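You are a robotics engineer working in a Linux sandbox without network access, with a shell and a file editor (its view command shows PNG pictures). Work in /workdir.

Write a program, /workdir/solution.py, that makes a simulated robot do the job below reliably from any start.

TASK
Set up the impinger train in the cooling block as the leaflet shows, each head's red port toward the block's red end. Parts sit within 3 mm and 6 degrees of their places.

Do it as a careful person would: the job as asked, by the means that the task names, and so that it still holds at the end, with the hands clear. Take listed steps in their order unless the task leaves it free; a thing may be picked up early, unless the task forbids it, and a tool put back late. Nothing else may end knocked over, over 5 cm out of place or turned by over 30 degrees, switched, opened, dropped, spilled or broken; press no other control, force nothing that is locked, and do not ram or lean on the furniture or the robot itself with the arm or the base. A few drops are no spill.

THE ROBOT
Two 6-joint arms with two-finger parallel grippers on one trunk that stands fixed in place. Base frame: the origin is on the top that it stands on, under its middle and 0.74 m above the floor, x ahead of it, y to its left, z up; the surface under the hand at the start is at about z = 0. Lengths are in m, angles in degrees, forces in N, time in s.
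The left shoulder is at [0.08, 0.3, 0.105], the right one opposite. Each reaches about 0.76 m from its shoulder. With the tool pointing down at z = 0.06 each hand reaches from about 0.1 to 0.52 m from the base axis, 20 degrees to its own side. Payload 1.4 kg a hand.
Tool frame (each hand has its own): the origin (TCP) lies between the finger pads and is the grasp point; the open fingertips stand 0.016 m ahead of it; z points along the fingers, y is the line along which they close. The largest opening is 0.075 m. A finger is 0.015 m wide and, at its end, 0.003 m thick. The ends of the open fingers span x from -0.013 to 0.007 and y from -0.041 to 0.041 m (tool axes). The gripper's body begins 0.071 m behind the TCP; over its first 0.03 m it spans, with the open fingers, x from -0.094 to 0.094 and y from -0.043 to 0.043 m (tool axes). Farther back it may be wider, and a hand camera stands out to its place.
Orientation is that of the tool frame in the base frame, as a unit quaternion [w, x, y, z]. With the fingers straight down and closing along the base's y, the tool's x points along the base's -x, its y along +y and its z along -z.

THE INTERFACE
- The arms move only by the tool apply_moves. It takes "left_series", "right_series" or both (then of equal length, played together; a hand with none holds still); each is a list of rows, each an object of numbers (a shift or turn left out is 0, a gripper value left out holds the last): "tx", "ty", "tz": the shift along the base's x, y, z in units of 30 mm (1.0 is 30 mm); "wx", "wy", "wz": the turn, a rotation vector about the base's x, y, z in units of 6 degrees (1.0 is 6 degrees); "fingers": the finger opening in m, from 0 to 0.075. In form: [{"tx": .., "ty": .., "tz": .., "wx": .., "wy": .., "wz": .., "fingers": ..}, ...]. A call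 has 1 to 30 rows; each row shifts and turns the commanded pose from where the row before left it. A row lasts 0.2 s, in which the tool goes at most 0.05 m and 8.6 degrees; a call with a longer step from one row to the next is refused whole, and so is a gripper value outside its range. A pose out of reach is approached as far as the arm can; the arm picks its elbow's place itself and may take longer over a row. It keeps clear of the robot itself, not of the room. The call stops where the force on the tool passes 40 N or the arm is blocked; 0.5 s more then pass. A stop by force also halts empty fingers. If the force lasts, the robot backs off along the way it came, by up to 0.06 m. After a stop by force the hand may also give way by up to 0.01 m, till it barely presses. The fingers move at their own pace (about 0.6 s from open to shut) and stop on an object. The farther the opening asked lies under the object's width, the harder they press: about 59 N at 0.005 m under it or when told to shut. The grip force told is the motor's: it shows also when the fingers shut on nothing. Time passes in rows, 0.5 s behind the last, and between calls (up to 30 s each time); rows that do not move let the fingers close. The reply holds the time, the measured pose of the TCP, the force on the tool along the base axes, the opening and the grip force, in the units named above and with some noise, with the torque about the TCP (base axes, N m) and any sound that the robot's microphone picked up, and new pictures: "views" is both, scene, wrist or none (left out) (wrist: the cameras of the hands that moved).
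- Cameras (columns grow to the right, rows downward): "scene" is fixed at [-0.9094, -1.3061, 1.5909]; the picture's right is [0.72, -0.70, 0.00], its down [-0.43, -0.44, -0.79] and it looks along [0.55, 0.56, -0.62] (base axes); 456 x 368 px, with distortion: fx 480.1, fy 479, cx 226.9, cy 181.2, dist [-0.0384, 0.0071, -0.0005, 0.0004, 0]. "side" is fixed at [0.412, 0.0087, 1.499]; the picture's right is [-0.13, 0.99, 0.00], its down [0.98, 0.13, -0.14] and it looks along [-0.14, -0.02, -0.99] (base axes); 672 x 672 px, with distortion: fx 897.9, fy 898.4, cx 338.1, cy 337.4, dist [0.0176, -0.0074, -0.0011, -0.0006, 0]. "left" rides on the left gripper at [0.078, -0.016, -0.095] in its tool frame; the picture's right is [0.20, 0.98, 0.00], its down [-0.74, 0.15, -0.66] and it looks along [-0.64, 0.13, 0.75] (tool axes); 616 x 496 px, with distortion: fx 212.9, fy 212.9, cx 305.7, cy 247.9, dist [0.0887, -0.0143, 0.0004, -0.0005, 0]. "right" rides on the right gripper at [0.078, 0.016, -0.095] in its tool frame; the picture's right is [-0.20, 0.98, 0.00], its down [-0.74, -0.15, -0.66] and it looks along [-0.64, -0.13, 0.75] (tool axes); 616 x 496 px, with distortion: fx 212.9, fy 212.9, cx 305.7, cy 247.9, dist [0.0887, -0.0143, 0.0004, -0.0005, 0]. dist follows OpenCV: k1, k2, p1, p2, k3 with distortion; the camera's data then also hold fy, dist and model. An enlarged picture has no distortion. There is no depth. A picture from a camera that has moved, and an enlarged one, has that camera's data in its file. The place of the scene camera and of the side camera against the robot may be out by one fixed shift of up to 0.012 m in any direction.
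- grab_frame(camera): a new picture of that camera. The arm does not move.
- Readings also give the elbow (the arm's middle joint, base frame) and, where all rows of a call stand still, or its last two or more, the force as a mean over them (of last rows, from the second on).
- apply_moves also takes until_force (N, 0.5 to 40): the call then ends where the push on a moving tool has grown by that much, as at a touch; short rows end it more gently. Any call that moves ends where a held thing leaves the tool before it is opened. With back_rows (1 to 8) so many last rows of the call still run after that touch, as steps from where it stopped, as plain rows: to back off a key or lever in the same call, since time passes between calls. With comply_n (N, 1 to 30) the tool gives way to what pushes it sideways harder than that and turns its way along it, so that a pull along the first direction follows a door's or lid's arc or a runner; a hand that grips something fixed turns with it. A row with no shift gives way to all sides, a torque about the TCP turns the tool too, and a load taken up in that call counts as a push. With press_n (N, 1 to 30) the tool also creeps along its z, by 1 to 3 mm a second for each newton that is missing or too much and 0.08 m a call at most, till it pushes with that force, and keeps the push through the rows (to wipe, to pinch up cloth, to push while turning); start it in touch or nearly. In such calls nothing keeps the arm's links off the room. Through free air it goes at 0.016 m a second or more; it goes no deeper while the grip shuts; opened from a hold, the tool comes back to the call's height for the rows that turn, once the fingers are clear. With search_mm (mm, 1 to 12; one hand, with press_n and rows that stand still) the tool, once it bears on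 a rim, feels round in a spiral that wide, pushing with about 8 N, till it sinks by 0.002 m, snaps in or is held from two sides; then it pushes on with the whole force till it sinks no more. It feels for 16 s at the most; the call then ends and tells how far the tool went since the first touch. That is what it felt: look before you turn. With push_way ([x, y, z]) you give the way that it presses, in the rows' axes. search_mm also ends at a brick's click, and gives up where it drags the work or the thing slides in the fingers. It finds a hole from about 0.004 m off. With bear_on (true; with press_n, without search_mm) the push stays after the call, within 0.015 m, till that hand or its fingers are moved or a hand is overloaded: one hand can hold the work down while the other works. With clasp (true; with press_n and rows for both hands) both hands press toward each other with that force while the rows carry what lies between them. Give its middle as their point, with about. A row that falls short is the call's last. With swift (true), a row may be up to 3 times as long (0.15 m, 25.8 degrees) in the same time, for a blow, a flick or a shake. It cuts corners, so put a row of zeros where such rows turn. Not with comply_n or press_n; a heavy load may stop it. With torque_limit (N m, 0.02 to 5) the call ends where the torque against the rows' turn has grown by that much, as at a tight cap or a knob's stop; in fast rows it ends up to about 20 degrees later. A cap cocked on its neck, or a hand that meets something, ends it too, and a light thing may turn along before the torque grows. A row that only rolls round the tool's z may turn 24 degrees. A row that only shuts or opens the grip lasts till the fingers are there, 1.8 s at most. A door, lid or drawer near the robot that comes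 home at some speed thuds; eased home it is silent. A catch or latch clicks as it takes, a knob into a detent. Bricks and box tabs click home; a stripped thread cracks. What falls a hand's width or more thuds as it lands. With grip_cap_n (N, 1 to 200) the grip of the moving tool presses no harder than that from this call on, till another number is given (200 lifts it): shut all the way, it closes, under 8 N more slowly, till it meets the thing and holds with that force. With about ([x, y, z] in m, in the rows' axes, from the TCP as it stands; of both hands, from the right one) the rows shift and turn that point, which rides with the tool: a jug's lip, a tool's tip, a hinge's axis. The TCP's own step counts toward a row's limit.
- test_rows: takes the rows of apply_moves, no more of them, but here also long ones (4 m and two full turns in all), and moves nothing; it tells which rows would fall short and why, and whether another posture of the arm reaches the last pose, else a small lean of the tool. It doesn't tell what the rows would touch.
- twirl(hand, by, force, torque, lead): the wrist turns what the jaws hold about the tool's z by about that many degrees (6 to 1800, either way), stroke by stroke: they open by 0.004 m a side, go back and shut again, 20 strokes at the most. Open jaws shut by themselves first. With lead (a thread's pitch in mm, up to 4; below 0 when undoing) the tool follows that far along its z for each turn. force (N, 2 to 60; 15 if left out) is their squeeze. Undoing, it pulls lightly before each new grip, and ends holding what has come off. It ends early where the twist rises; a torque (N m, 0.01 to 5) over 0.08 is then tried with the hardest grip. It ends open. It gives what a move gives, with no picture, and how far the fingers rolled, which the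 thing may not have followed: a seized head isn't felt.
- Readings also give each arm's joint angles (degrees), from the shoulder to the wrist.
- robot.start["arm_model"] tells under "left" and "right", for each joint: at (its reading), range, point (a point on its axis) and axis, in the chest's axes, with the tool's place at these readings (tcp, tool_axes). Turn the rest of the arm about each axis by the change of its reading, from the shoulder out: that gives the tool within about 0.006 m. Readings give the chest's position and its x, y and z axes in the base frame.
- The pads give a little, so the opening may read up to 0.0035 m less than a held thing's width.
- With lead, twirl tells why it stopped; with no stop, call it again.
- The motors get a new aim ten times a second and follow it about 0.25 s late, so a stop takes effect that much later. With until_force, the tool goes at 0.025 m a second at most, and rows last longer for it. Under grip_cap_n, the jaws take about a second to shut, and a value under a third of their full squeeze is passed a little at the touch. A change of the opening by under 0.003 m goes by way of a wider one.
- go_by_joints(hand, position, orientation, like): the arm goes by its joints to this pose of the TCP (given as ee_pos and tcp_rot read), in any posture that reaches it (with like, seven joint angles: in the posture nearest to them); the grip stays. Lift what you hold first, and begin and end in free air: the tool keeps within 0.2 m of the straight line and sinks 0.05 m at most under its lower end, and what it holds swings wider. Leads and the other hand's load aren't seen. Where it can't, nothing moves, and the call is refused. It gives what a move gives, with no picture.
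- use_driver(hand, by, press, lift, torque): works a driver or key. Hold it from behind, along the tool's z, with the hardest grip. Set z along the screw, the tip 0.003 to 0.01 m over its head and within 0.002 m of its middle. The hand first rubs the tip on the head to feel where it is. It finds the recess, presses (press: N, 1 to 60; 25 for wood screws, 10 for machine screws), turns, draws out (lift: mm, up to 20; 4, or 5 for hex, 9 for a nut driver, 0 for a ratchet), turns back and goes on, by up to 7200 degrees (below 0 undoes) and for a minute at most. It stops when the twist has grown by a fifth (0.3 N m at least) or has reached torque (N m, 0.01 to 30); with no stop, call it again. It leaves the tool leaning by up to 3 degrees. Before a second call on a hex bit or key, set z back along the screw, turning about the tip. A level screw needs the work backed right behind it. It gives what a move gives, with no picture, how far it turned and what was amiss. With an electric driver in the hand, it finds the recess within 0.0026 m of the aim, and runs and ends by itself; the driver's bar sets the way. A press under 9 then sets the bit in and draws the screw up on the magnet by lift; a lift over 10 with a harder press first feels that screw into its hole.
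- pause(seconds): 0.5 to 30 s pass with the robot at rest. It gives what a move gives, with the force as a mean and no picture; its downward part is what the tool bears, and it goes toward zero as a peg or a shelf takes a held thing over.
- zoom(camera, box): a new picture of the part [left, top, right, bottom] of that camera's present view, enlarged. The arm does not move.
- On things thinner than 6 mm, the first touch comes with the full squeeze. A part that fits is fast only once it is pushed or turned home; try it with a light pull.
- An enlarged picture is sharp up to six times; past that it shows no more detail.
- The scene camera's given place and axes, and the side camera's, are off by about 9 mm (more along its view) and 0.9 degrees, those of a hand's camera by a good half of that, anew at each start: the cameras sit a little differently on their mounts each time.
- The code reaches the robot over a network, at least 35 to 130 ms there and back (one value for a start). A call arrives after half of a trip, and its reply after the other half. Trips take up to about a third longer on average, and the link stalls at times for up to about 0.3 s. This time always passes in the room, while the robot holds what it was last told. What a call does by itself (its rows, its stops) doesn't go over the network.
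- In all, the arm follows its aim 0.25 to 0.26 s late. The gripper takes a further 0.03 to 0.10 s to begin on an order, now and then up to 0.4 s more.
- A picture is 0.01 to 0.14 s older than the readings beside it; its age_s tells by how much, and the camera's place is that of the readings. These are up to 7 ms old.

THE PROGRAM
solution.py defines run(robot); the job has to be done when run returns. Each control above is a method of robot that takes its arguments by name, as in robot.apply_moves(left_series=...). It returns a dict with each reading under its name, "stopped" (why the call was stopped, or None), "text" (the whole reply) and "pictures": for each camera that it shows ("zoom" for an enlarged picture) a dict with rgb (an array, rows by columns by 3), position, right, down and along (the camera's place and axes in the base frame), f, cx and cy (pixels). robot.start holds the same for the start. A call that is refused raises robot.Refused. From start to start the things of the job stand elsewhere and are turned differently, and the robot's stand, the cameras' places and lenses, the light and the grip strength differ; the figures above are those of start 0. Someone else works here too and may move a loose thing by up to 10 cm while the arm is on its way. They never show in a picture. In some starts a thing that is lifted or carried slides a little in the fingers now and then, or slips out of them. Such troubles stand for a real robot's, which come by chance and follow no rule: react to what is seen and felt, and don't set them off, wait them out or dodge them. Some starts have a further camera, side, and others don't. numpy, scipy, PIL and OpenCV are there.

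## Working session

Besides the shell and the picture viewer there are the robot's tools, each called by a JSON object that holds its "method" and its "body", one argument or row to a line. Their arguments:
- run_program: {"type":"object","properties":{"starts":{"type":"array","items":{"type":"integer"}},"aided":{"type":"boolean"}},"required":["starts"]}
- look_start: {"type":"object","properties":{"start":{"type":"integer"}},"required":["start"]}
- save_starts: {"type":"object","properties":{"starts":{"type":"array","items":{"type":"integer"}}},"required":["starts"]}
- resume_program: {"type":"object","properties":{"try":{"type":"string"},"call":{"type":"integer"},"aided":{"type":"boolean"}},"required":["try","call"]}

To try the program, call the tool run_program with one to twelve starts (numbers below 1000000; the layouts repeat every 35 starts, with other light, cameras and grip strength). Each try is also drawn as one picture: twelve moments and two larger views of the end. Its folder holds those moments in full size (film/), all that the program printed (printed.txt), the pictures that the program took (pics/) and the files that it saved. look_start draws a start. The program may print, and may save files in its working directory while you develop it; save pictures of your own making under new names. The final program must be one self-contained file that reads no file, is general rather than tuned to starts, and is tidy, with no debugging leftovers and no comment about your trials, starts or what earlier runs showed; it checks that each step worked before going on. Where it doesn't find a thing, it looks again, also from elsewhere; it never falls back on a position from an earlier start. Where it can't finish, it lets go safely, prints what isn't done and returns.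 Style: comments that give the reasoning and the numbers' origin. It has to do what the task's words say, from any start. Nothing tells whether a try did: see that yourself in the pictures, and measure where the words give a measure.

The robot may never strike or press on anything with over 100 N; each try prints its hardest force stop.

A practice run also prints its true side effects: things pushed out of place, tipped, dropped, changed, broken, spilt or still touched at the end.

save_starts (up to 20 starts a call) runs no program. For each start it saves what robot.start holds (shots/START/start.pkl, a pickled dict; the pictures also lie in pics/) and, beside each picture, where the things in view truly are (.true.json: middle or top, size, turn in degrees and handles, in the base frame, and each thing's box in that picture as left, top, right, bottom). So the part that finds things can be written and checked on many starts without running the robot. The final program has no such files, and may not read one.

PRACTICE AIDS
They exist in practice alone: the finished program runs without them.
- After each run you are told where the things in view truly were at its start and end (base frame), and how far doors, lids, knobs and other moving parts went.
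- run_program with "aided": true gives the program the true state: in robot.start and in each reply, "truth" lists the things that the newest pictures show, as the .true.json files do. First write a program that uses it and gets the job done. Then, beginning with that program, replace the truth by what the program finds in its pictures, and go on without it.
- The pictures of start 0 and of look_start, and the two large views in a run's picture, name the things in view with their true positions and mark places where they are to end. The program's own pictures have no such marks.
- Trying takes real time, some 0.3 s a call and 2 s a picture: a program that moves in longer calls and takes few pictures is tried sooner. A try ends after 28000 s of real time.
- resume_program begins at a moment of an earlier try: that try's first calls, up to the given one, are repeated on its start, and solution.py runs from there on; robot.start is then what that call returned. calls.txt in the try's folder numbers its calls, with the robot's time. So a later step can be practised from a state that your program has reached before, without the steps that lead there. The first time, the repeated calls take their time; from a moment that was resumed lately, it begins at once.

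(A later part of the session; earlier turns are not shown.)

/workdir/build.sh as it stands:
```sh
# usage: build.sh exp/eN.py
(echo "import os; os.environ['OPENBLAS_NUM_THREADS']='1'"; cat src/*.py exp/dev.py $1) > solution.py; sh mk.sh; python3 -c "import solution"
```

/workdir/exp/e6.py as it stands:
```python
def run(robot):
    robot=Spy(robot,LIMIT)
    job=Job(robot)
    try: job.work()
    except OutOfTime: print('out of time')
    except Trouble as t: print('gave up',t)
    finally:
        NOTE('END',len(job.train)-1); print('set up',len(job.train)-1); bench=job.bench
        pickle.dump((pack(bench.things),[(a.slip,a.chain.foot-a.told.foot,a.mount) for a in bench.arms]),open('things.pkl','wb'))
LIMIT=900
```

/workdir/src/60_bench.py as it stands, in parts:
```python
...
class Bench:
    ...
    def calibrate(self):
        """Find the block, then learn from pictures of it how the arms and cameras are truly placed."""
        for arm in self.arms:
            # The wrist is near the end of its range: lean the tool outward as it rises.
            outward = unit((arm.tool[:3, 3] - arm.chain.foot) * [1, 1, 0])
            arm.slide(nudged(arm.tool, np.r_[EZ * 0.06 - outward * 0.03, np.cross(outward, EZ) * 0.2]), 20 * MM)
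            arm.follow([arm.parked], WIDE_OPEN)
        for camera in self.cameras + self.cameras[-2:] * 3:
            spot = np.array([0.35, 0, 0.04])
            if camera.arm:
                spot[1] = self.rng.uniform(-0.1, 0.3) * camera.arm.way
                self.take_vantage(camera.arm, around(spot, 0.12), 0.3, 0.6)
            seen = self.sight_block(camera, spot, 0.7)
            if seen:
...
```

```bash
cd /workdir && cat src/70_plan.py src/80_job.py
```

```text
# ---------------------------------------------------------------------------
# Choosing grips
# ---------------------------------------------------------------------------

BACK_OFF = 40 * MM  # this far back, the fingertips are clear of any part
PLAY, LEAST_PLAY = 5 * MM, 3 * MM  # between a part and each finger, before taking it and after leaving it
HOVER = 14 * MM  # over a mouth, before the part has been measured against it
Hold = collections.namedtuple("Hold", "cost arm place tool width way_out")


def backed(tool, by=BACK_OFF):
    return shifted(tool, -tool[..., :3, 2] * by)


def straight_up(height):
    return np.linspace(EZ * min(height, 36 * MM) / 3, EZ * height, 4)[None]


def ways_out(room, body):
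    """The freest few paths (four shifts each) on which a loose part can be lifted away."""
    around_it = turns(30)[:, None, :, 0] * np.array([[0], [30], [60], [90]]) + EZ * np.array([[12], [18], [30], [60]])
    ways = np.r_[straight_up(60 * MM), around_it * MM]
    now, room = room.for_load(body.kind, body.pose), room.for_load(body.kind, shifted(body.pose, ways))
    worth = np.minimum(room, 12 * MM).sum(1) + 8 * MM * (np.arange(len(ways)) == 0)
    worth -= (room.min(1) < min(now - 1.5 * MM, 0)) | (room[:, -1] < 3 * MM)
    return ways[np.argsort(-worth)[:np.clip((worth > worth.max() - 4 * MM).sum(), 1, 3)]]


class Holds:
    """The costs of all grips of one arm on a part, for each of the poses that count as one place.

    They start as lower bounds; the costly check for obstacles is made only for those in the running.
    """

    def __init__(self, room, places, place_costs, grips, widths, play, ways, spoilt):
        self.room, self.places, self.widths, self.play, self.ways = room, places, widths, play, ways
        self.tools = places[:, None] @ grips
        sight = unit((self.tools @ room.arm.mount)[..., :3, 3] - self.tools[..., :3, 3])
        self.base = place_costs[:, None] + 0.8 * ramp(sight[..., 2], 0.45, -0.3)  # the camera should look down on the work
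        for tool in spoilt:
            self.base += np.exp(-norm(self.tools[..., :3, 3] - tool[:3, 3]) / 0.02
                                - np.sum((self.tools - tool)[..., :3, :3] ** 2, (-1, -2)) / 0.3)
        self.cost = self.base + self.strain(room.arm.chain.solve(self.tools)[1])
        self.way = np.full(self.cost.shape, -1)  # which way out is best, once checked

    @staticmethod
    def strain(reach):
        return np.where(reach > 3 * DEG, ramp(reach, 18 * DEG, 3 * DEG) ** 2, np.inf)

    @classmethod
    def hindrance(cls, room, tools, openings):
        """A cost for having the hand at these poses, which grows toward the joints' ends and near obstacles."""
        q, reach = room.arm.chain.solve(tools)
        cost = cls.strain(reach)
        can = np.isfinite(cost)
        if can.any():
            things, bench = room.for_arm(q[can], np.broadcast_to(openings, can.shape)[can])
            cost[can] += np.where((things > 1 * MM) & (bench > 0.5 * MM),
                                  2 * ramp(things, 9 * MM, 1 * MM) ** 2 + ramp(bench, 5 * MM, 0.5 * MM) ** 2, np.inf)
        return cost

    def check(self, grips):
        """Check the best few unchecked entries of these grips: at the part, backing off from it, and lifting it."""
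        rows = np.argsort(self.cost[:, grips], axis=0)[:3]
        rows, columns = rows.ravel(), np.tile(grips, len(rows))
        new = (self.way[rows, columns] < 0) & np.isfinite(self.cost[rows, columns])
        at = rows[new], columns[new]
        tools, widths = self.tools[at], self.widths[at[1]]
        cost, way = self.hindrance(self.room, tools, widths + 2 * self.play), np.zeros(len(tools), int)
        for share in (1, 0.45):
            on = np.isfinite(cost)
            cost[on] = np.maximum(cost[on], self.hindrance(self.room, backed(tools[on], share * BACK_OFF), widths[on] + 2 * self.play))
        on = np.isfinite(cost)
        out = self.hindrance(self.room, shifted(tools[on, None, None], self.ways), widths[on, None, None]).max(2)
        cost[on], way[on] = np.maximum(cost[on], out.min(1)), out.argmin(1)
        self.cost[at], self.way[at] = self.base[at] + cost, way

    def hold(self, grip, cost):
        """The best entry of a grip, or None while that is unchecked."""
        row = self.cost[:, grip].argmin()
        if self.way[row, grip] < 0:
            return None
        return Hold(cost, self.room.arm, self.places[row], self.tools[row, grip], self.widths[grip], self.ways[self.way[row, grip]])


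def least_costs(grip_costs, *places):
    return grip_costs + sum(holds.cost.min(0) for holds in places)


def cheapest(grip_costs, *places):
    """The Hold at the first of some places whose grip serves best at all of them, or None."""
    for _ in range(400):
        total = least_costs(grip_costs, *places)
        grips = np.argsort(total)[:min(10, np.isfinite(total).sum())]
        if not len(grips):
            break
        unchecked = [holds for holds in places if not holds.hold(grips[0], 0)]
        if not unchecked:
            return places[0].hold(grips[0], total[grips[0]])
        unchecked[0].check(grips)
    return None


def best_of(holds):
    return min(filter(None, holds), key=lambda hold: hold.cost, default=None)


class Planner:
    """Finds grips that serve both where a part lies and where it is to go."""

    def __init__(self, bench):
        self.bench, self.train, self.spoilt = bench, [bench.block], []

    def loose(self):
        return [thing for thing in self.bench.things if thing.kind in PARTS and thing not in self.train]

    def foreseen(self, step):
        """The train as it will be when that step is due."""
        train = list(self.train)
        for earlier in STEPS[len(train) - 1:STEPS.index(step)]:
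            train.append(Body(earlier.kind, earlier.seat(train)))
        return train

    def last_step_of(self, body):
        return [step for step in STEPS if step.kind is body.kind][-1]

    def socket_of(self, body):
        """The step in whose mouth the body stands, well or badly, or None."""
        for step in STEPS[:len(self.train)]:
            if step.kind.shape.radius == body.shape.radius and body.pose[2, 2] > 0.9:
                off = body.pose[:3, 3] - step.seat(self.train)[:3, 3]
                if norm(off[:2]) < 10 * MM and -5 * MM < off[2] < step.clears:
                    return step
        return None

    def holds(self, room, body, places, ways, costs=0.0, held=False, play=LEAST_PLAY):
        arm = room.arm
        grips, widths = (arm.grip[None], np.array([arm.width])) if held else (body.kind.grips, body.kind.widths)
        return Holds(room, places, costs + np.zeros(len(places)), grips, widths, play, ways, self.spoilt)

    def where_it_lies(self, arm, body, things=None):
        room, step = self.bench.room(arm, self.bench.others(body) if things is None else things), self.socket_of(body)
        ways = straight_up(step.clears + HOVER) if step else ways_out(room, body)
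        return self.holds(room, body, body.pose @ body.kind.alike, ways, play=PLAY)

    def where_it_goes(self, arm, body, step, held=False):
        train = self.foreseen(step)
        room = self.bench.room(arm, self.bench.others(body, *self.train) + train)
        seat, variants, costs = step.seat(train), body.kind.alike, 0.0
        if body.kind is HEAD:
            # A head may go in facing the wrong way and be turned afterwards, if each new grip gains on that.
            variants, wrong = pose(ROUND), np.abs(wrap(np.arange(len(ROUND)) * 15 * DEG))
            limit = norm(gap(seat, body.pose)[3:]) - 20 * DEG if self.socket_of(body) and not held else 4
            costs = np.where(wrong < 1 * DEG, 0, np.where(wrong < limit, 1 + 0.7 * wrong, np.inf))
        return self.holds(room, body, seat @ variants, straight_up(step.clears + HOVER), costs, held)

    def direct(self, body, step):
        """The Hold with which to take a loose part straight to its seat, or None."""
        return best_of(cheapest(body.kind.grip_costs, self.where_it_lies(arm, body), self.where_it_goes(arm, body, step))
                       for arm in self.bench.arms)

    def free_spots(self, body):
        """Random steady poses on the open bench between the robot and the block."""
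        rng, kind = self.bench.rng, body.kind
        x, y, _ = self.train[0].middle
        places = kind.steady[rng.integers(len(kind.steady), size=600)]
        middles = rng.uniform([0.12, y - 0.4, 0], [x + 0.04, y + 0.4, 0], (600, 3))
        places = shifted(places, middles - (places[:, :3, :3] @ kind.shape.middle) * [1, 1, 0])
        feet = [Bulk(arm.balls(arm.q, 0.0)[:Room.FOOT] + [0, 0, 0, 0.08]) for arm in self.bench.arms]
        free = clearance(placed(places, kind.shape.balls), self.bench.things + feet).min(1) >= FAR
        return places[free][:90]

    def by_way_of_bench(self, body, step):
        """The Hold with which to take a part that has to be put down again, or, if held, to put it down; or None."""
        holder = next((arm for arm in self.bench.arms if arm.load is body), None)
        costs, up = body.kind.grip_costs, straight_up(50 * MM)
        rooms = [self.bench.room(arm, self.bench.others(body)) for arm in self.bench.arms]
        ends = [self.where_it_goes(room.arm, body, step) for room in rooms]
        starts = [] if holder else [self.where_it_lies(room.arm, body) for room in rooms]
        if not holder and not best_of(cheapest(costs, start) for start in starts):
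            return None
        options = []
        for spot in self.free_spots(body):
            places = spot @ body.kind.alike
            between = [self.holds(room, body, places, up, play=PLAY) for room in rooms]
            first = [(costs, *pair) for pair in zip(starts, between)]
            first += [(np.zeros(1), self.holds(room, body, places, up, held=True)) for room in rooms if room.arm is holder]
            options.append((first, [(costs, *pair) for pair in zip(between, ends)]))

        def bound(option):
            # Where no spot leads on to the seat, any other spot is a fresh chance.
            first, second = (min(least_costs(*leg).min() for leg in legs) for legs in option)
            return first + min(second, 12)

        found = []
        for _ in range(min(len(options), 30)):
            option = options.pop(int(np.argmin([bound(option) for option in options])))
            if bound(option) >= min([hold.cost - 0.15 * len(found) for hold in found], default=np.inf):
                break
            hold = best_of(cheapest(*leg) for leg in option[0])
            if hold:
                onward = best_of(cheapest(*leg) for leg in option[1])
                found.append(hold._replace(cost=hold.cost + (onward.cost if onward else 12)))
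        return best_of(found)

    def will_be_walled_in(self, body):
        """Whether the train will stand in the way of taking this part when its turn comes."""
        fixed = self.bench.others(*self.loose(), *self.train)

        def cost(train):
            hold = best_of(cheapest(body.kind.grip_costs, self.where_it_lies(arm, body, fixed + train)) for arm in self.bench.arms)
            return hold.cost if hold else np.inf

        return self.train[0].distance(body.corners).min() < 0.15 and cost(self.foreseen(self.last_step_of(body))) > cost(self.train) + 1.2

    def lies_over_block(self, body):
        over = np.abs(apply(inverse(self.train[0].pose), placed(body.pose, body.shape.balls)[:, :3]))
        return ((over[:, 0] < 0.135) & (over[:, 1] < 0.025)).any() and not self.socket_of(body)


# ---------------------------------------------------------------------------
# The job
# ---------------------------------------------------------------------------

def misfit(body, seat):
    """How far (m, rad) a part is from its seat, turns that leave it the same apart."""
    turn = angle_between(body.pose[:3, 2], seat[:3, 2])
    if len(body.kind.alike) < 3:
        turn = min(norm(gap(body.pose, place)[3:]) for place in seat @ body.kind.alike)
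    return norm(body.pose[:3, 3] - seat[:3, 3]), turn


def sits(body, seat):
    """Two thirds of what the task allows, which leaves room for the error of measuring."""
    shift, turn = misfit(body, seat)
    return shift < 2 * MM and turn < 4 * DEG


class Job:
    def __init__(self, robot):
        self.bench = Bench(robot)
        self.planner, self.train, self.within_reach = None, [], set()

    # -- Measuring at the hand -----------------------------------------------

    def look_again(self, arm, body, tool, width):
        """Measure a part that is about to be taken, and whatever the fingers will come close to."""
        bench, camera = self.bench, self.bench.camera_of(arm)
        hand = arm.balls(arm.chain.solve(tool)[0], width + 2 * PLAY)[Room.ARM:]
        for thing in bench.others(body):
            if thing.kind not in (MAST, FOOT_PLATE, LEAFLET) and clearance(hand, [thing]).min() < 8 * MM:
                view = camera.look(around(thing.corners, 10 * MM))
                merit, seen = bench.best_fit([thing.at(thing.pose)], [view], bench.others(thing), 6 * MM) if view else (0, None)
                NOTE("  neighbour", thing.kind.name, merit, seen and gap(thing.pose, seen.pose) / U6, seen and SHOW(view, [seen], "nb", bench.others(thing)))
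                if merit > SURE:
                    thing.pose = seen.pose
        view = camera.look(around(body.corners, 20 * MM))
        views = [view] + bench.views_of([body], 1, 15 * MM, skip=[camera])
        merit, seen = bench.make_out(body.kind, views, body.middle, bench.others(body), body) if view else (0, None)
        NOTE("  again", merit, seen and gap(body.pose, seen.pose) / U6, seen and [SHOW(v, [seen], "again %.2f" % merit, bench.others(body)) for v in views])
        if merit < 0.8 * SURE:
            if not bench.inspect(body):
                bench.things.remove(body)
            raise Trouble(f"the {body.kind.name} was not where it had been")
        body.pose = min(seen.pose @ (pose(turns(1)) if len(body.kind.alike) > 2 else body.kind.alike),
                        key=lambda place: np.square(place - body.pose).sum())

    def find_load(self, arm):
        """Measure how the part sits between the fingers: it may have slid, or swung about the line of the grip."""
        bench, part = self.bench, arm.load
        view = bench.camera_of(arm).look(around(part.corners, 15 * MM))
        merit, seen = 0, None
        for spread in (0, 0.4, 1, 2) if view else ():
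            slips = bench.rng.normal(size=(14 if spread else 1, 6)) * [5 * MM, 0, 5 * MM, 3 * DEG, 20 * DEG, 3 * DEG] * spread
            options = [part.at(arm.tool @ nudged(pose(), slip) @ inverse(arm.grip)) for slip in slips]
            merit, seen = max((merit, seen), bench.best_fit(options, [view], bench.others(part), 5 * MM), key=lambda result: result[0])
            if merit > SURE:
                break
        NOTE("  load", merit, seen and gap(inverse(arm.grip), inverse(arm.tool) @ seen.pose) / U6, seen and SHOW(view, [seen], "load %.2f" % merit, bench.others(part)))
        if merit > 0.4:
            part.pose, arm.grip = seen.pose, inverse(seen.pose) @ arm.tool

    def measure(self, arm, part, step):
        """Measure a part and what it goes into against each other, in the frame of this arm's camera."""
        bench, camera, hosts = self.bench, self.bench.camera_of(arm), step.hosts(self.train)
        bodies = [part, *hosts]
        points = np.r_[around(part.corners, 6 * MM), around(step.openings(self.train), 0.5 * part.shape.radius + 22 * MM)]
        views = [camera.look(points)] + bench.views_of(bodies, 2, points=points, skip=[camera])
        if views[0] is None:
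            raise Trouble(f"the {part.kind.name} is out of sight")
        before = [body.pose for body in bodies]
        free = {host: doubt(4, [0.5, 0.5, 2]) for host in hosts} | {part: doubt(2, 3)}
        fit(bodies, views[:1], free, bench.things, 6 * MM)
        for view in views[1:]:
            fit(bodies, [view], {view: doubt(5, 0.05)}, bench.things, 9 * MM)
        found, spread = fit(bodies, views, free | {view: doubt(5, 0.3) for view in views[1:]}, bench.things, 3 * MM)
        shares = [support(found, body)[0] / body.kind.crisp for body in bodies]
        NOTE("  measure", np.array(shares), "off", gap(step.seat(self.train), part.pose)[:3] / MM, "tilt %.1f" % (misfit(part, step.seat(self.train))[1] / DEG), "moved", [gap(a, b.pose) / U6 for a, b in zip(before, bodies)][:2], "sd %.2f" % (np.sqrt(np.linalg.eigvalsh(spread[part][:2, :2])[1]) / MM), [v.camera.name + SHOW(v, bodies, "measure", bench.things) for v in views])
        if min(shares) < 0.5:
            for body, place in zip(bodies, before):
                body.pose = place
            raise Trouble(f"the {part.kind.name} could not be measured against its place")
        if arm.load:
            arm.grip = inverse(part.pose) @ arm.tool

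    # -- Taking and leaving --------------------------------------------------

    def take(self, body, hold):
        bench, arm = self.bench, hold.arm
        NOTE("TAKE", body.kind.name, body.middle / MM, arm.side, "cost %.2f w %.0f" % (hold.cost, hold.width / MM), arm.chain.solve(hold.tool)[0] / DEG, hold.way_out[-1] / MM)
        grip, opening = inverse(body.pose) @ hold.tool, hold.width + 2 * PLAY
        self.planner.spoilt.append(hold.tool)  # till it has worked
        bench.travel(arm, arm.chain.solve(backed(hold.tool))[0], opening)
        self.look_again(arm, body, hold.tool, hold.width)
        tool = body.pose @ grip
        change, q = gap(hold.tool, tool), arm.chain.solve(np.array([tool, backed(tool, 0.45 * BACK_OFF)]))[0]
        if norm(change[:3]) > 12 * MM or norm(change[3:]) > 15 * DEG or np.min(bench.room(arm, bench.others(body)).for_arm(q, opening)[0]) < 0:
            raise Trouble(f"the {body.kind.name} lies otherwise than it seemed")
        arm.settle(backed(tool, 0.75 * BACK_OFF), 1.5 * MM)
        arm.slide(backed(tool, 4 * MM))
        arm.settle(tool, 1 * MM, tries=2)
        arm.set_jaws(0)
        NOTE("  width", arm.opening / MM, gap(tool, arm.tool) / U6)
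        if not -4.5 * MM < arm.opening - hold.width < 2.5 * MM:  # the pads give by up to 3.5 mm
            self.let_go(arm, opening)
            raise Trouble(f"the fingers did not close on the {body.kind.name} as they should")
        arm.load, arm.grip, arm.width = body, inverse(body.pose) @ arm.tool, hold.width
        arm.slide(*shifted(arm.tool, hold.way_out))
        self.find_load(arm)
        self.planner.spoilt.pop()

    def let_go(self, arm, opening=0.0):
        arm.load = None
        arm.set_jaws(opening or arm.width + 2 * LEAST_PLAY)
        arm.slide(backed(arm.tool))

    def put_down(self, hold):
        arm, part = hold.arm, hold.arm.load
        NOTE("DOWN", part.kind.name, hold.place[:3, 3] / MM, "cost %.2f" % hold.cost, arm.chain.solve(hold.tool)[0] / DEG)
        self.bench.travel(arm, arm.chain.solve(shifted(hold.tool, hold.way_out[-1]))[0])
        self.find_load(arm)
        arm.settle(shifted(hold.place @ arm.grip, 6 * MM * EZ), 1.5 * MM)
        arm.slide(hold.place @ arm.grip, pace=3 * MM)
        self.let_go(arm)
        if not self.bench.inspect(part):
            self.bench.things.remove(part)

    def insert(self, hold, step):
        arm, part = hold.arm, hold.arm.load
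        facing = inverse(step.seat(self.train)) @ hold.place
        NOTE("INSERT", len(self.train), part.kind.name, "cost %.2f" % hold.cost, "facing %.0f" % (rotvec(facing[:3, :3])[2] / DEG), arm.chain.solve(hold.tool)[0] / DEG)

        def over_seat(height):
            return step.seat(self.train) @ facing @ pose(position=EZ * height)

        def aim():
            """How far the ends that go into the mouths are to the side of them, and how much the part leans."""
            ends = apply(inverse(over_seat(step.enters)), step.openings(self.train))
            off = (apply(part.pose, ends) - step.openings(self.train)) @ self.train[0].pose[:3, :2]
            return norm(off).max(), angle_between(part.pose[:3, 2], self.train[0].pose[:3, 2])

        self.planner.spoilt.append(hold.tool)
        self.bench.travel(arm, arm.chain.solve(shifted(hold.tool, hold.way_out[-1]))[0])
        self.find_load(arm)
        self.measure(arm, part, step)
        arm.settle(over_seat(step.clears + 9 * MM) @ arm.grip, 2 * MM)
        for tries in range(5):
            arm.settle(over_seat(step.enters + 3 * MM) @ arm.grip, 0.5 * MM)
            self.measure(arm, part, step)
            NOTE("  aim", aim()[0] / MM, aim()[1] / DEG)
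            if aim()[0] < (0.7 + 0.15 * tries) * MM and aim()[1] < (1.2 + 0.3 * tries) * DEG:
                break
        arm.slide(over_seat(step.enters - 5 * MM) @ arm.grip, pace=2 * MM)
        NOTE("  in", gap(over_seat(step.enters - 5 * MM) @ arm.grip, arm.tool) / U6, DEV["last"][arm.side + "_contact_force"])
        self.measure(arm, part, step)
        if (inverse(over_seat(step.enters)) @ part.pose)[2, 3] > -1.5 * MM:
            arm.slide(over_seat(step.clears + HOVER) @ arm.grip)
            raise Trouble(f"the {part.kind.name} caught on the rim")
        arm.slide(over_seat(0) @ arm.grip, pace=4 * MM)
        NOTE("  home", gap(over_seat(0) @ arm.grip, arm.tool) / U6, DEV["last"][arm.side + "_contact_force"])
        self.let_go(arm)
        self.measure(arm, part, step)
        NOTE("  sits", misfit(part, step.seat(self.train))[0] / MM, misfit(part, step.seat(self.train))[1] / DEG)
        if not sits(part, over_seat(0)):
            raise Trouble(f"the {part.kind.name} does not sit properly")
        self.planner.spoilt.pop()
        if sits(part, step.seat(self.train)):
            self.train.append(part)

    # -- What to do next -----------------------------------------------------

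    def move_aside(self, bodies):
        for body in bodies:
            hold = self.planner.by_way_of_bench(body, self.planner.last_step_of(body))
            if hold:
                self.take(body, hold)
                return True
        return False

    def go_on(self):
        bench, planner, step = self.bench, self.planner, STEPS[len(self.train) - 1]
        for arm in bench.arms:
            if arm.load:
                due = arm.load.kind is step.kind
                hold = due and cheapest(np.zeros(1), planner.where_it_goes(arm, arm.load, step, held=True))
                if hold:
                    return self.insert(hold, step)
                hold = planner.by_way_of_bench(arm.load, step if due else planner.last_step_of(arm.load))
                if not hold:
                    raise Trouble(f"there is no place to put the {arm.load.kind.name} down")
                return self.put_down(hold)
        if bench.missing():
            bench.survey()
        for body in planner.loose():
            if body not in self.within_reach:
                if (planner.lies_over_block(body) or planner.will_be_walled_in(body)) and self.move_aside([body]):
                    return None
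                self.within_reach.add(body)
        parts = [body for body in planner.loose() if body.kind is step.kind]
        parts = [body for body in parts if planner.socket_of(body)] or parts
        if not parts:
            raise Trouble(f"no {step.kind.name} is to be found")
        for plan in (planner.direct, planner.by_way_of_bench):
            holds = {body: hold for body in parts if (hold := plan(body, step))}
            if holds:
                body = min(holds, key=lambda body: holds[body].cost)
                return self.take(body, holds[body])
        near = {body: min(body.distance(part.corners).min() for part in parts) for body in planner.loose() if body not in parts}
        if not self.move_aside([body for body in sorted(near, key=near.get) if near[body] < 0.1]):
            raise Trouble(f"there is no way to take a {step.kind.name}")

    def work(self):
        self.bench.calibrate()
        self.planner = Planner(self.bench)
        self.train = self.planner.train
        troubles = collections.Counter()
        for _ in range(120):
            if len(self.train) > len(STEPS):
                break
            try:
                self.go_on()
            except Trouble as trouble:
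                NOTE("TROUBLE", trouble)
                troubles[len(self.train)] += 1
                if troubles[len(self.train)] > 3:
                    raise
            SAVE(self)
        for arm in self.bench.arms:
            self.bench.travel(arm, arm.parked)
```

```bash
cd /workdir && sed -i 's/np.cross(outward, EZ) \* 0.2\]), 20 \* MM)/np.cross(outward, EZ) * 0.2]), pace=20 * MM)/' src/60_bench.py && grep -n "pace=20" src/60_bench.py && sh build.sh exp/e6.py && cat tmp/ed.py tmp/sh.py tmp/cmp.py && python3 tmp/tab.py | head -50
```

```text
139:            arm.slide(nudged(arm.tool, np.r_[EZ * 0.06 - outward * 0.03, np.cross(outward, EZ) * 0.2]), pace=20 * MM)
def sub(f,a,b,n=1):
    f='/workdir/src/'+f if not f.startswith('/') else f
    import glob; f=glob.glob(f+'*')[0]
    s=open(f).read(); assert s.count(a)>=1,(f,a); assert n==0 or s.count(a)==1,('many',f,a); open(f,'w').write(s.replace(a,b))
def between(f,a,b,new):
    f='/workdir/src/'+f if not f.startswith('/') else f
    import glob; f=glob.glob(f+'*')[0]
    s=open(f).read(); i=s.index(a); j=len(s) if b is None else s.index(b,i); open(f,'w').write(s[:i]+new+s[j:])
from lib import *
run=sys.argv[1]; size=int(sys.argv[2]); cols=int(sys.argv[3]); ims=[]
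for a in sys.argv[4:]:
    crop=a.endswith('c'); raw=a.endswith('r'); a=a.rstrip('cr')
    ns=range(int(a.split('-')[0]),int(a.split('-')[-1])+1)
    for n in ns:
        v,b,o,t=load(run,n); ims.append(overlay(v,[] if raw else b,size,b[:1] if crop else None,o,f'{n} {v.name} {t}'))
cv2.imwrite('/workdir/tmp/o.png',mont(ims,cols))
from lib import *
from tab import truth
NAMES={'impinger bottle':'bottle','impinger head':'head','bridge tube':'bridge','inlet nozzle':'nozzle','outlet nipple':'nipple','head stand':'head stand'}
def cmp(run,verbose=True):
    d=glob.glob(f'/workdir/runs/{run}')[0]; s=int(d.split('start')[-1])
    things=unpack(pickle.load(open(d+'/things.pkl','rb'))[0]); T=truth(s)
    used=set()
    for t in T:
        n=NAMES.get(t['name'])
        if not n: continue
        c=np.array(t['centre']); cand=[b for b in things if b.kind.name.endswith(n)]
        b=min(cand,key=lambda b:norm(b.middle-c),default=None)
        if b is None or norm(b.middle-c)>.025: print(s,'MISSING',n,c,t['tilt']); continue
        used.add(b)
        if verbose: print(s,n,c,(b.middle-c)/MM,t['tilt'],round(angle_between(b.pose[:3,2],EZ)/DEG))
    for b in things:
        if b not in used and b.kind in PARTS: print(s,'FALSE',b.kind.name,b.middle)
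if __name__=='__main__':
    for r in sys.argv[1:]: cmp(r)
0: B (50,27) (16,19) (26,20) (11,7) H (16,-10) (58,-33) (34,-18 t114 z31) (48,-1) U (42,12) (33,16) (31,-3) Z (12,-19) N (47,10) S (41,-32 y13)
1: B (23,16) (12,-18) (46,-14) (15,-10) H (46,-32 t79 z12) (31,-9) (11,-51) (35,-57) U (30,-31) (42,3) (32,0) Z (48,-19 t84 z8) N (49,10) S
2: B (11,1) (24,30) (46,11) (37,21) H (36,-48) (38,-36) (31,-34 t79 z11) (17,-47 z24) U (12,6) (43,-19) (31,12) Z (17,-7) N (33,-9) S (26,-41 y-5)
3: B (46,-2) (13,9) (35,28) (23,18) H (59,-37) (31,-41) (42,-22) (41,-41) U (30,13) (28,25) (45,8) Z (17,-30) N (40,18) S (45,-34 y-8)
4: B (45,43) (36,45) (11,49) (30,15) H (50,-7) (38,0) (29,-2) (17,11) U (33,41) (22,41) (28,5) Z (13,27) N (32,3) S
5: B (42,1) (31,-11) (31,5) (32,-19) H (42,-21) (50,-46) (18,-33 t74 z16) (48,-33) U (14,7) (16,-24) (14,-47) Z (31,-25) N (19,-15) S
6: B (41,9) (24,11) (19,20) (36,28) H (51,-41) (15,-20) (28,-47) (31,-12) U (46,-15) (46,-8) (32,-4) Z (10,-12) N (32,20) S (33,-38 y0)
7: B (37,7) (31,-18) (32,-3) (15,-13) H (45,-39 t77 z13) (43,-24 t79 z12) (15,-44) (46,-30) U (30,-31) (22,-11) (48,-38 t85 z6) Z (14,-61) N (31,-47) S
8: B (45,25) (26,28) (31,36) (30,3) H (45,2 t79 z11) (44,-38) (16,-22) (28,-23 z24) U (49,34) (48,-11) (9,9) Z (29,-2) N (35,28) S (31,-29 y1)
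9: B (30,-10) (31,-24) (11,3) (43,5) H (31,-59) (38,-60) (52,-51) (16,-37) U (14,-12) (46,-20) (12,-47) Z (30,3) N (21,2) S
10: B (26,13) (9,0) (12,13) (19,22) H (13,-19) (43,-30) (27,-42) (41,-46) U (11,-12) (21,1) (33,15) Z (17,-5) N (31,-9) S (29,-38 y6)
11: B (4,11) (27,-1) (29,20) (17,24) H (39,-25) (16,-47) (32,-32 z24) (14,-41) U (6,-15) (39,5) (42,-6) Z (13,-11) N (28,-17) S (28,-37 y9)
12: B (14,-13) (36,26) (25,15) (31,-5) H (31,-13 t114 z31) (44,-33) (47,-20) (44,-43) U (13,-21) (45,-9) (13,-44) Z (43,6) N (25,-4) S (36,-37 y4)
13: B (23,5) (40,0) (32,-7) (44,16) H (50,-43) (45,-20 t101 z24) (45,-61) (45,-29 t114 z31) U (29,-38) (15,-3) (27,0) Z (15,-28) N (33,-21) S
14: B (22,17) (45,21) (38,21) (17,5) H (51,-38) (31,-48) (17,-40) (44,-5) U (39,7 t90 z7) (39,-23) (12,-13) Z (33,-3 t1 z21) N (33,13) S (33,-38 y0)
15: B (34,1) (24,17) (39,11) (18,-11) H (39,-37 z24) (18,-29 t73 z17) (18,-49) (31,-14) U (44,-10) (16,-2) (41,-51) Z (32,-3 t83 z8) N (17,-18) S (33,-43 y0)
16: B (18,-13) (41,5) (10,5) (38,13) H (22,-39) (47,-35) (31,-33) (50,2 t126 z49) U (31,19) (15,-3) (27,8) Z (30,-52) N (16,-18) S (33,-43 y0)
17: B (30,42) (8,14) (42,41) (36,38) H (15,8) (21,-26) (40,-21) (42,14) U (45,0) (10,-15) (30,8) Z (47,5) N (30,0) S (39,-16 y-8)
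18: B (25,13) (15,2) (40,7) (31,26) H (45,-51) (33,-18 t104 z56) (21,-37) (16,-46) U (15,-34) (49,-36) (29,6) Z (32,-18 t83 z8) N (11,-12) S (34,-43 y2)
19: B (31,8) (39,20) (22,9) (45,-17) H (33,-48) (54,-50 z24) (56,-39) (41,-13 t107 z58) U (29,-5) (16,-22) (46,-5) Z (28,-37) N (41,2) S (43,-45 y-7)
20: B (38,18) (23,-27) (16,4) (41,29) H (31,-6 t79 z12) (38,-44) (39,-30) (46,0) U (8,-17) (17,12) (33,5) Z (44,-18) N (32,-3 t90 z8) S (35,-35 y-1)
21: B (44,39) (23,22) (6,8) (45,18) H (18,-9) (35,-18) (50,-26) (18,-34) U (26,31) (46,8) (32,24) Z (28,-19) N (21,-1 t90 z8) S (34,-30 y-4)
22: B (40,1) (47,-1) (48,11) (43,-22) H (36,-54) (48,-32) (46,-40) (17,-40) U (39,-3) (11,-6) (14,8) Z (49,-18) N (19,-10) S (33,-45 y-2)
23: B (37,21) (14,13) (41,15) (34,10) H (32,-28) (17,-19 t114 z31) (28,-47) (44,-11) U (29,29) (50,-31) (32,-5) Z (28,11) N (22,12) S (33,-38 y0)
24: B (40,26) (11,15) (13,39) (41,32) H (52,-20) (15,3) (46,11 t78 z13) (34,-25 z24) U (45,-7) (29,23) (31,2) Z (30,-11) N (34,50) S (35,-20 y12)
25: B (32,26) (32,33) (22,25) (46,-2) H (47,-11 t79 z11) (48,-13 t79 z12) (44,-38) (6,-10) U (11,-5) (44,9) (16,-12) Z (17,5) N (11,13) S (37,-30 y-3)
26: B (13,-7) (42,-11) (13,-21) (34,5) H (43,-48) (18,-63) (42,-42) (27,-66) U (13,-34) (12,-47) (32,-11) Z (41,-68) N (45,-29) S
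27: B (42,35) (16,11) (28,37) (31,6) H (47,-10) (46,4 t78 z13) (15,-7) (32,-10) U (30,-5) (31,25 t85 z6) (48,8 t85 z6) Z (45,12) N (46,31) S (33,-18 y0)
28: B (23,39) (22,22) (46,30) (52,31) H (34,-39 t79 z12) (53,0 t134 z45) (48,-7) (47,2 t114 z31) U (13,-17) (14,2) (46,-22) Z (30,0) N (32,21) S (40,-32 y-6)
29: B (30,37) (46,19) (42,33) (45,4) H (23,-27) (16,-21) (51,-16) (47,-4) U (27,-11) (18,-2) (31,-5) Z (45,-28) N (17,13) S (32,-19 y2)
30: B (23,16) (27,9) (45,16) (48,-4) H (30,-22) (37,-41) (13,-55) (45,-26) U (42,3) (11,0) (44,-33) Z (14,-24) N (11,-8) S
31: B (23,18) (14,20) (19,29) (39,-7) H (31,-43) (46,-41) (41,-19) (41,-1 t180 z54) U (9,-11) (25,-3 t85 z6) (9,5) Z (37,4) N (26,9) S (31,-36 y14)
32: B (17,8) (29,6) (10,1) (47,16) H (38,-52) (46,-44) (42,-19) (53,-61) U (46,-12) (24,-17 t14 z27) (15,-30) Z (48,-25) N (34,5) S
33: B (15,-9) (27,6) (42,6) (44,-24) H (46,-5 t101 z24) (15,-39) (32,-29 t116 z33) (32,-27 t114 z31) U (32,-19) (7,-6) (31,-1) Z (51,-49) N (29,-5 t90 z8) S (30,-46 y-3)
34: B (44,-2) (30,-19) (33,-1) (32,-10) H (15,-45) (18,-57) (42,-20 t78 z13) (36,-50) U (15,0) (44,-46) (31,-39) Z (31,-51) N (39,-4) S
35: B (50,27) (16,19) (26,20) (11,7) H (16,-10) (58,-33) (34,-18 t114 z31) (48,-1) U (42,12) (33,16) (31,-3) Z (12,-19) N (47,10) S (41,-32 y13)
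{'impinger bottle': 144, 'impinger head': 144, 'bridge tube': 108, 'inlet nozzle': 36, 'outlet nipple': 36, 'head stand': 26, 'display board': 31, 'cell block': 3, 'air pump': 10, 'battery cell': 29, 'leaflet': 5, 'fittings block': 4}
```

{"method": "run_program", "body": {
  "starts": [0,4]
}}

```text
start 0: the program ran to its end; ended at 586 s after 453 calls; force stops 0; side effects: none; picture: runs/012_start0/film.png
truly, at the start (base frame, m): impinger bottle middle [0.506, 0.276, 0.053], turned -14.0 degrees; impinger bottle middle [0.16, 0.198, 0.053], turned -142.0 degrees; impinger bottle middle [0.269, 0.201, 0.053], turned 123.0 degrees; impinger bottle middle [0.116, 0.079, 0.053], turned 127.0 degrees; impinger head middle [0.169, -0.102, 0.018], turned -139.0 degrees; impinger head middle [0.589, -0.339, 0.018], turned 66.0 degrees; impinger head middle [0.347, -0.185, 0.031], turned 50.0 degrees; impinger head middle [0.487, -0.013, 0.018], turned 7.0 degrees; bridge tube middle [0.428, 0.129, 0.024], turned -139.0 degrees; bridge tube middle [0.337, 0.161, 0.024], turned 145.0 degrees; bridge tube middle [0.31, -0.03, 0.024], turned 99.0 degrees; inlet nozzle middle [0.12, -0.19, 0.021], turned 171.0 degrees; outlet nipple middle [0.479, 0.106, 0.021], turned -79.0 degrees; head stand middle [0.411, -0.326, 0.048], turned 13.0 degrees; display board middle [0.367, 0.575, 0.007], turned -90.0 degrees; cell block middle [0.265, 0.585, 0.011], turned -90.0 degrees
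truly, at the end (base frame, m): impinger bottle middle [0.506, 0.276, 0.053], turned -14.0 degrees; impinger bottle middle [0.16, 0.198, 0.053], turned -142.0 degrees; impinger bottle middle [0.269, 0.201, 0.053], turned 123.0 degrees; impinger bottle middle [0.116, 0.079, 0.053], turned 127.0 degrees; impinger head middle [0.169, -0.102, 0.018], turned -139.0 degrees; impinger head middle [0.589, -0.339, 0.018], turned 66.0 degrees; impinger head middle [0.347, -0.185, 0.031], turned 50.0 degrees; impinger head middle [0.487, -0.013, 0.018], turned 7.0 degrees; bridge tube middle [0.428, 0.129, 0.024], turned -139.0 degrees; bridge tube middle [0.337, 0.161, 0.024], turned 145.0 degrees; bridge tube middle [0.31, -0.03, 0.024], turned 99.0 degrees; inlet nozzle middle [0.12, -0.19, 0.021], turned 171.0 degrees; outlet nipple middle [0.479, 0.106, 0.021], turned -79.0 degrees; fittings block middle [0.25, -0.01, 0.01], turned -90.0 degrees; head stand middle [0.411, -0.326, 0.048], turned 13.0 degrees; jet stage middle [0.43, -0.79, 0.01], turned -90.0 degrees
out of time
set up 0

start 4: the program ran to its end; ended at 241 s after 196 calls; force stops 0; side effects: none; picture: runs/012_start4/film.png
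truly, at the start (base frame, m): impinger bottle middle [0.456, 0.433, 0.053], turned -168.0 degrees; impinger bottle middle [0.361, 0.455, 0.053], turned -15.0 degrees; impinger bottle middle [0.118, 0.499, 0.053], turned -93.0 degrees; impinger bottle middle [0.307, 0.159, 0.053], turned 36.0 degrees; impinger head middle [0.501, -0.077, 0.018], turned -160.0 degrees; impinger head middle [0.388, -0.003, 0.018], turned -52.0 degrees; impinger head middle [0.292, -0.028, 0.018], turned -142.0 degrees; impinger head middle [0.173, 0.112, 0.018], turned 23.0 degrees; bridge tube middle [0.332, 0.412, 0.024], turned -2.0 degrees; bridge tube middle [0.228, 0.417, 0.024], turned -170.0 degrees; bridge tube middle [0.283, 0.053, 0.024], turned -94.0 degrees; inlet nozzle middle [0.132, 0.279, 0.021], turned 95.0 degrees; outlet nipple middle [0.321, 0.035, 0.021], turned -7.0 degrees; battery cell middle [0.247, 0.785, 0.016], turned -90.0 degrees; cell block middle [0.265, 0.785, 0.011], turned -90.0 degrees; battery cell middle [0.283, 0.785, 0.016], turned 90.0 degrees
truly, at the end (base frame, m): impinger bottle middle [0.456, 0.433, 0.053], turned -168.0 degrees; impinger bottle middle [0.375, 0.295, 0.059], turned -38.0 degrees; impinger bottle middle [0.118, 0.499, 0.053], turned -93.0 degrees; impinger bottle middle [0.307, 0.159, 0.053], turned 36.0 degrees; impinger head middle [0.501, -0.077, 0.018], turned -160.0 degrees; impinger head middle [0.388, -0.003, 0.018], turned -52.0 degrees; impinger head middle [0.292, -0.028, 0.018], turned -142.0 degrees; impinger head middle [0.173, 0.112, 0.018], turned 23.0 degrees; bridge tube middle [0.332, 0.412, 0.024], turned -2.0 degrees; bridge tube middle [0.228, 0.417, 0.024], turned -170.0 degrees; bridge tube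 middle [0.283, 0.053, 0.024], turned -94.0 degrees; inlet nozzle middle [0.132, 0.279, 0.021], turned 95.0 degrees; outlet nipple middle [0.321, 0.035, 0.021], turned -7.0 degrees; head stand middle [0.335, -0.08, 0.048], turned 0.0 degrees; fittings block middle [0.25, 0.19, 0.01], turned -90.0 degrees; leaflet middle [0.62, 0.254, 0.133], turned -87.0 degrees
gave up the blue bottle could not be measured against its place
set up 0
```

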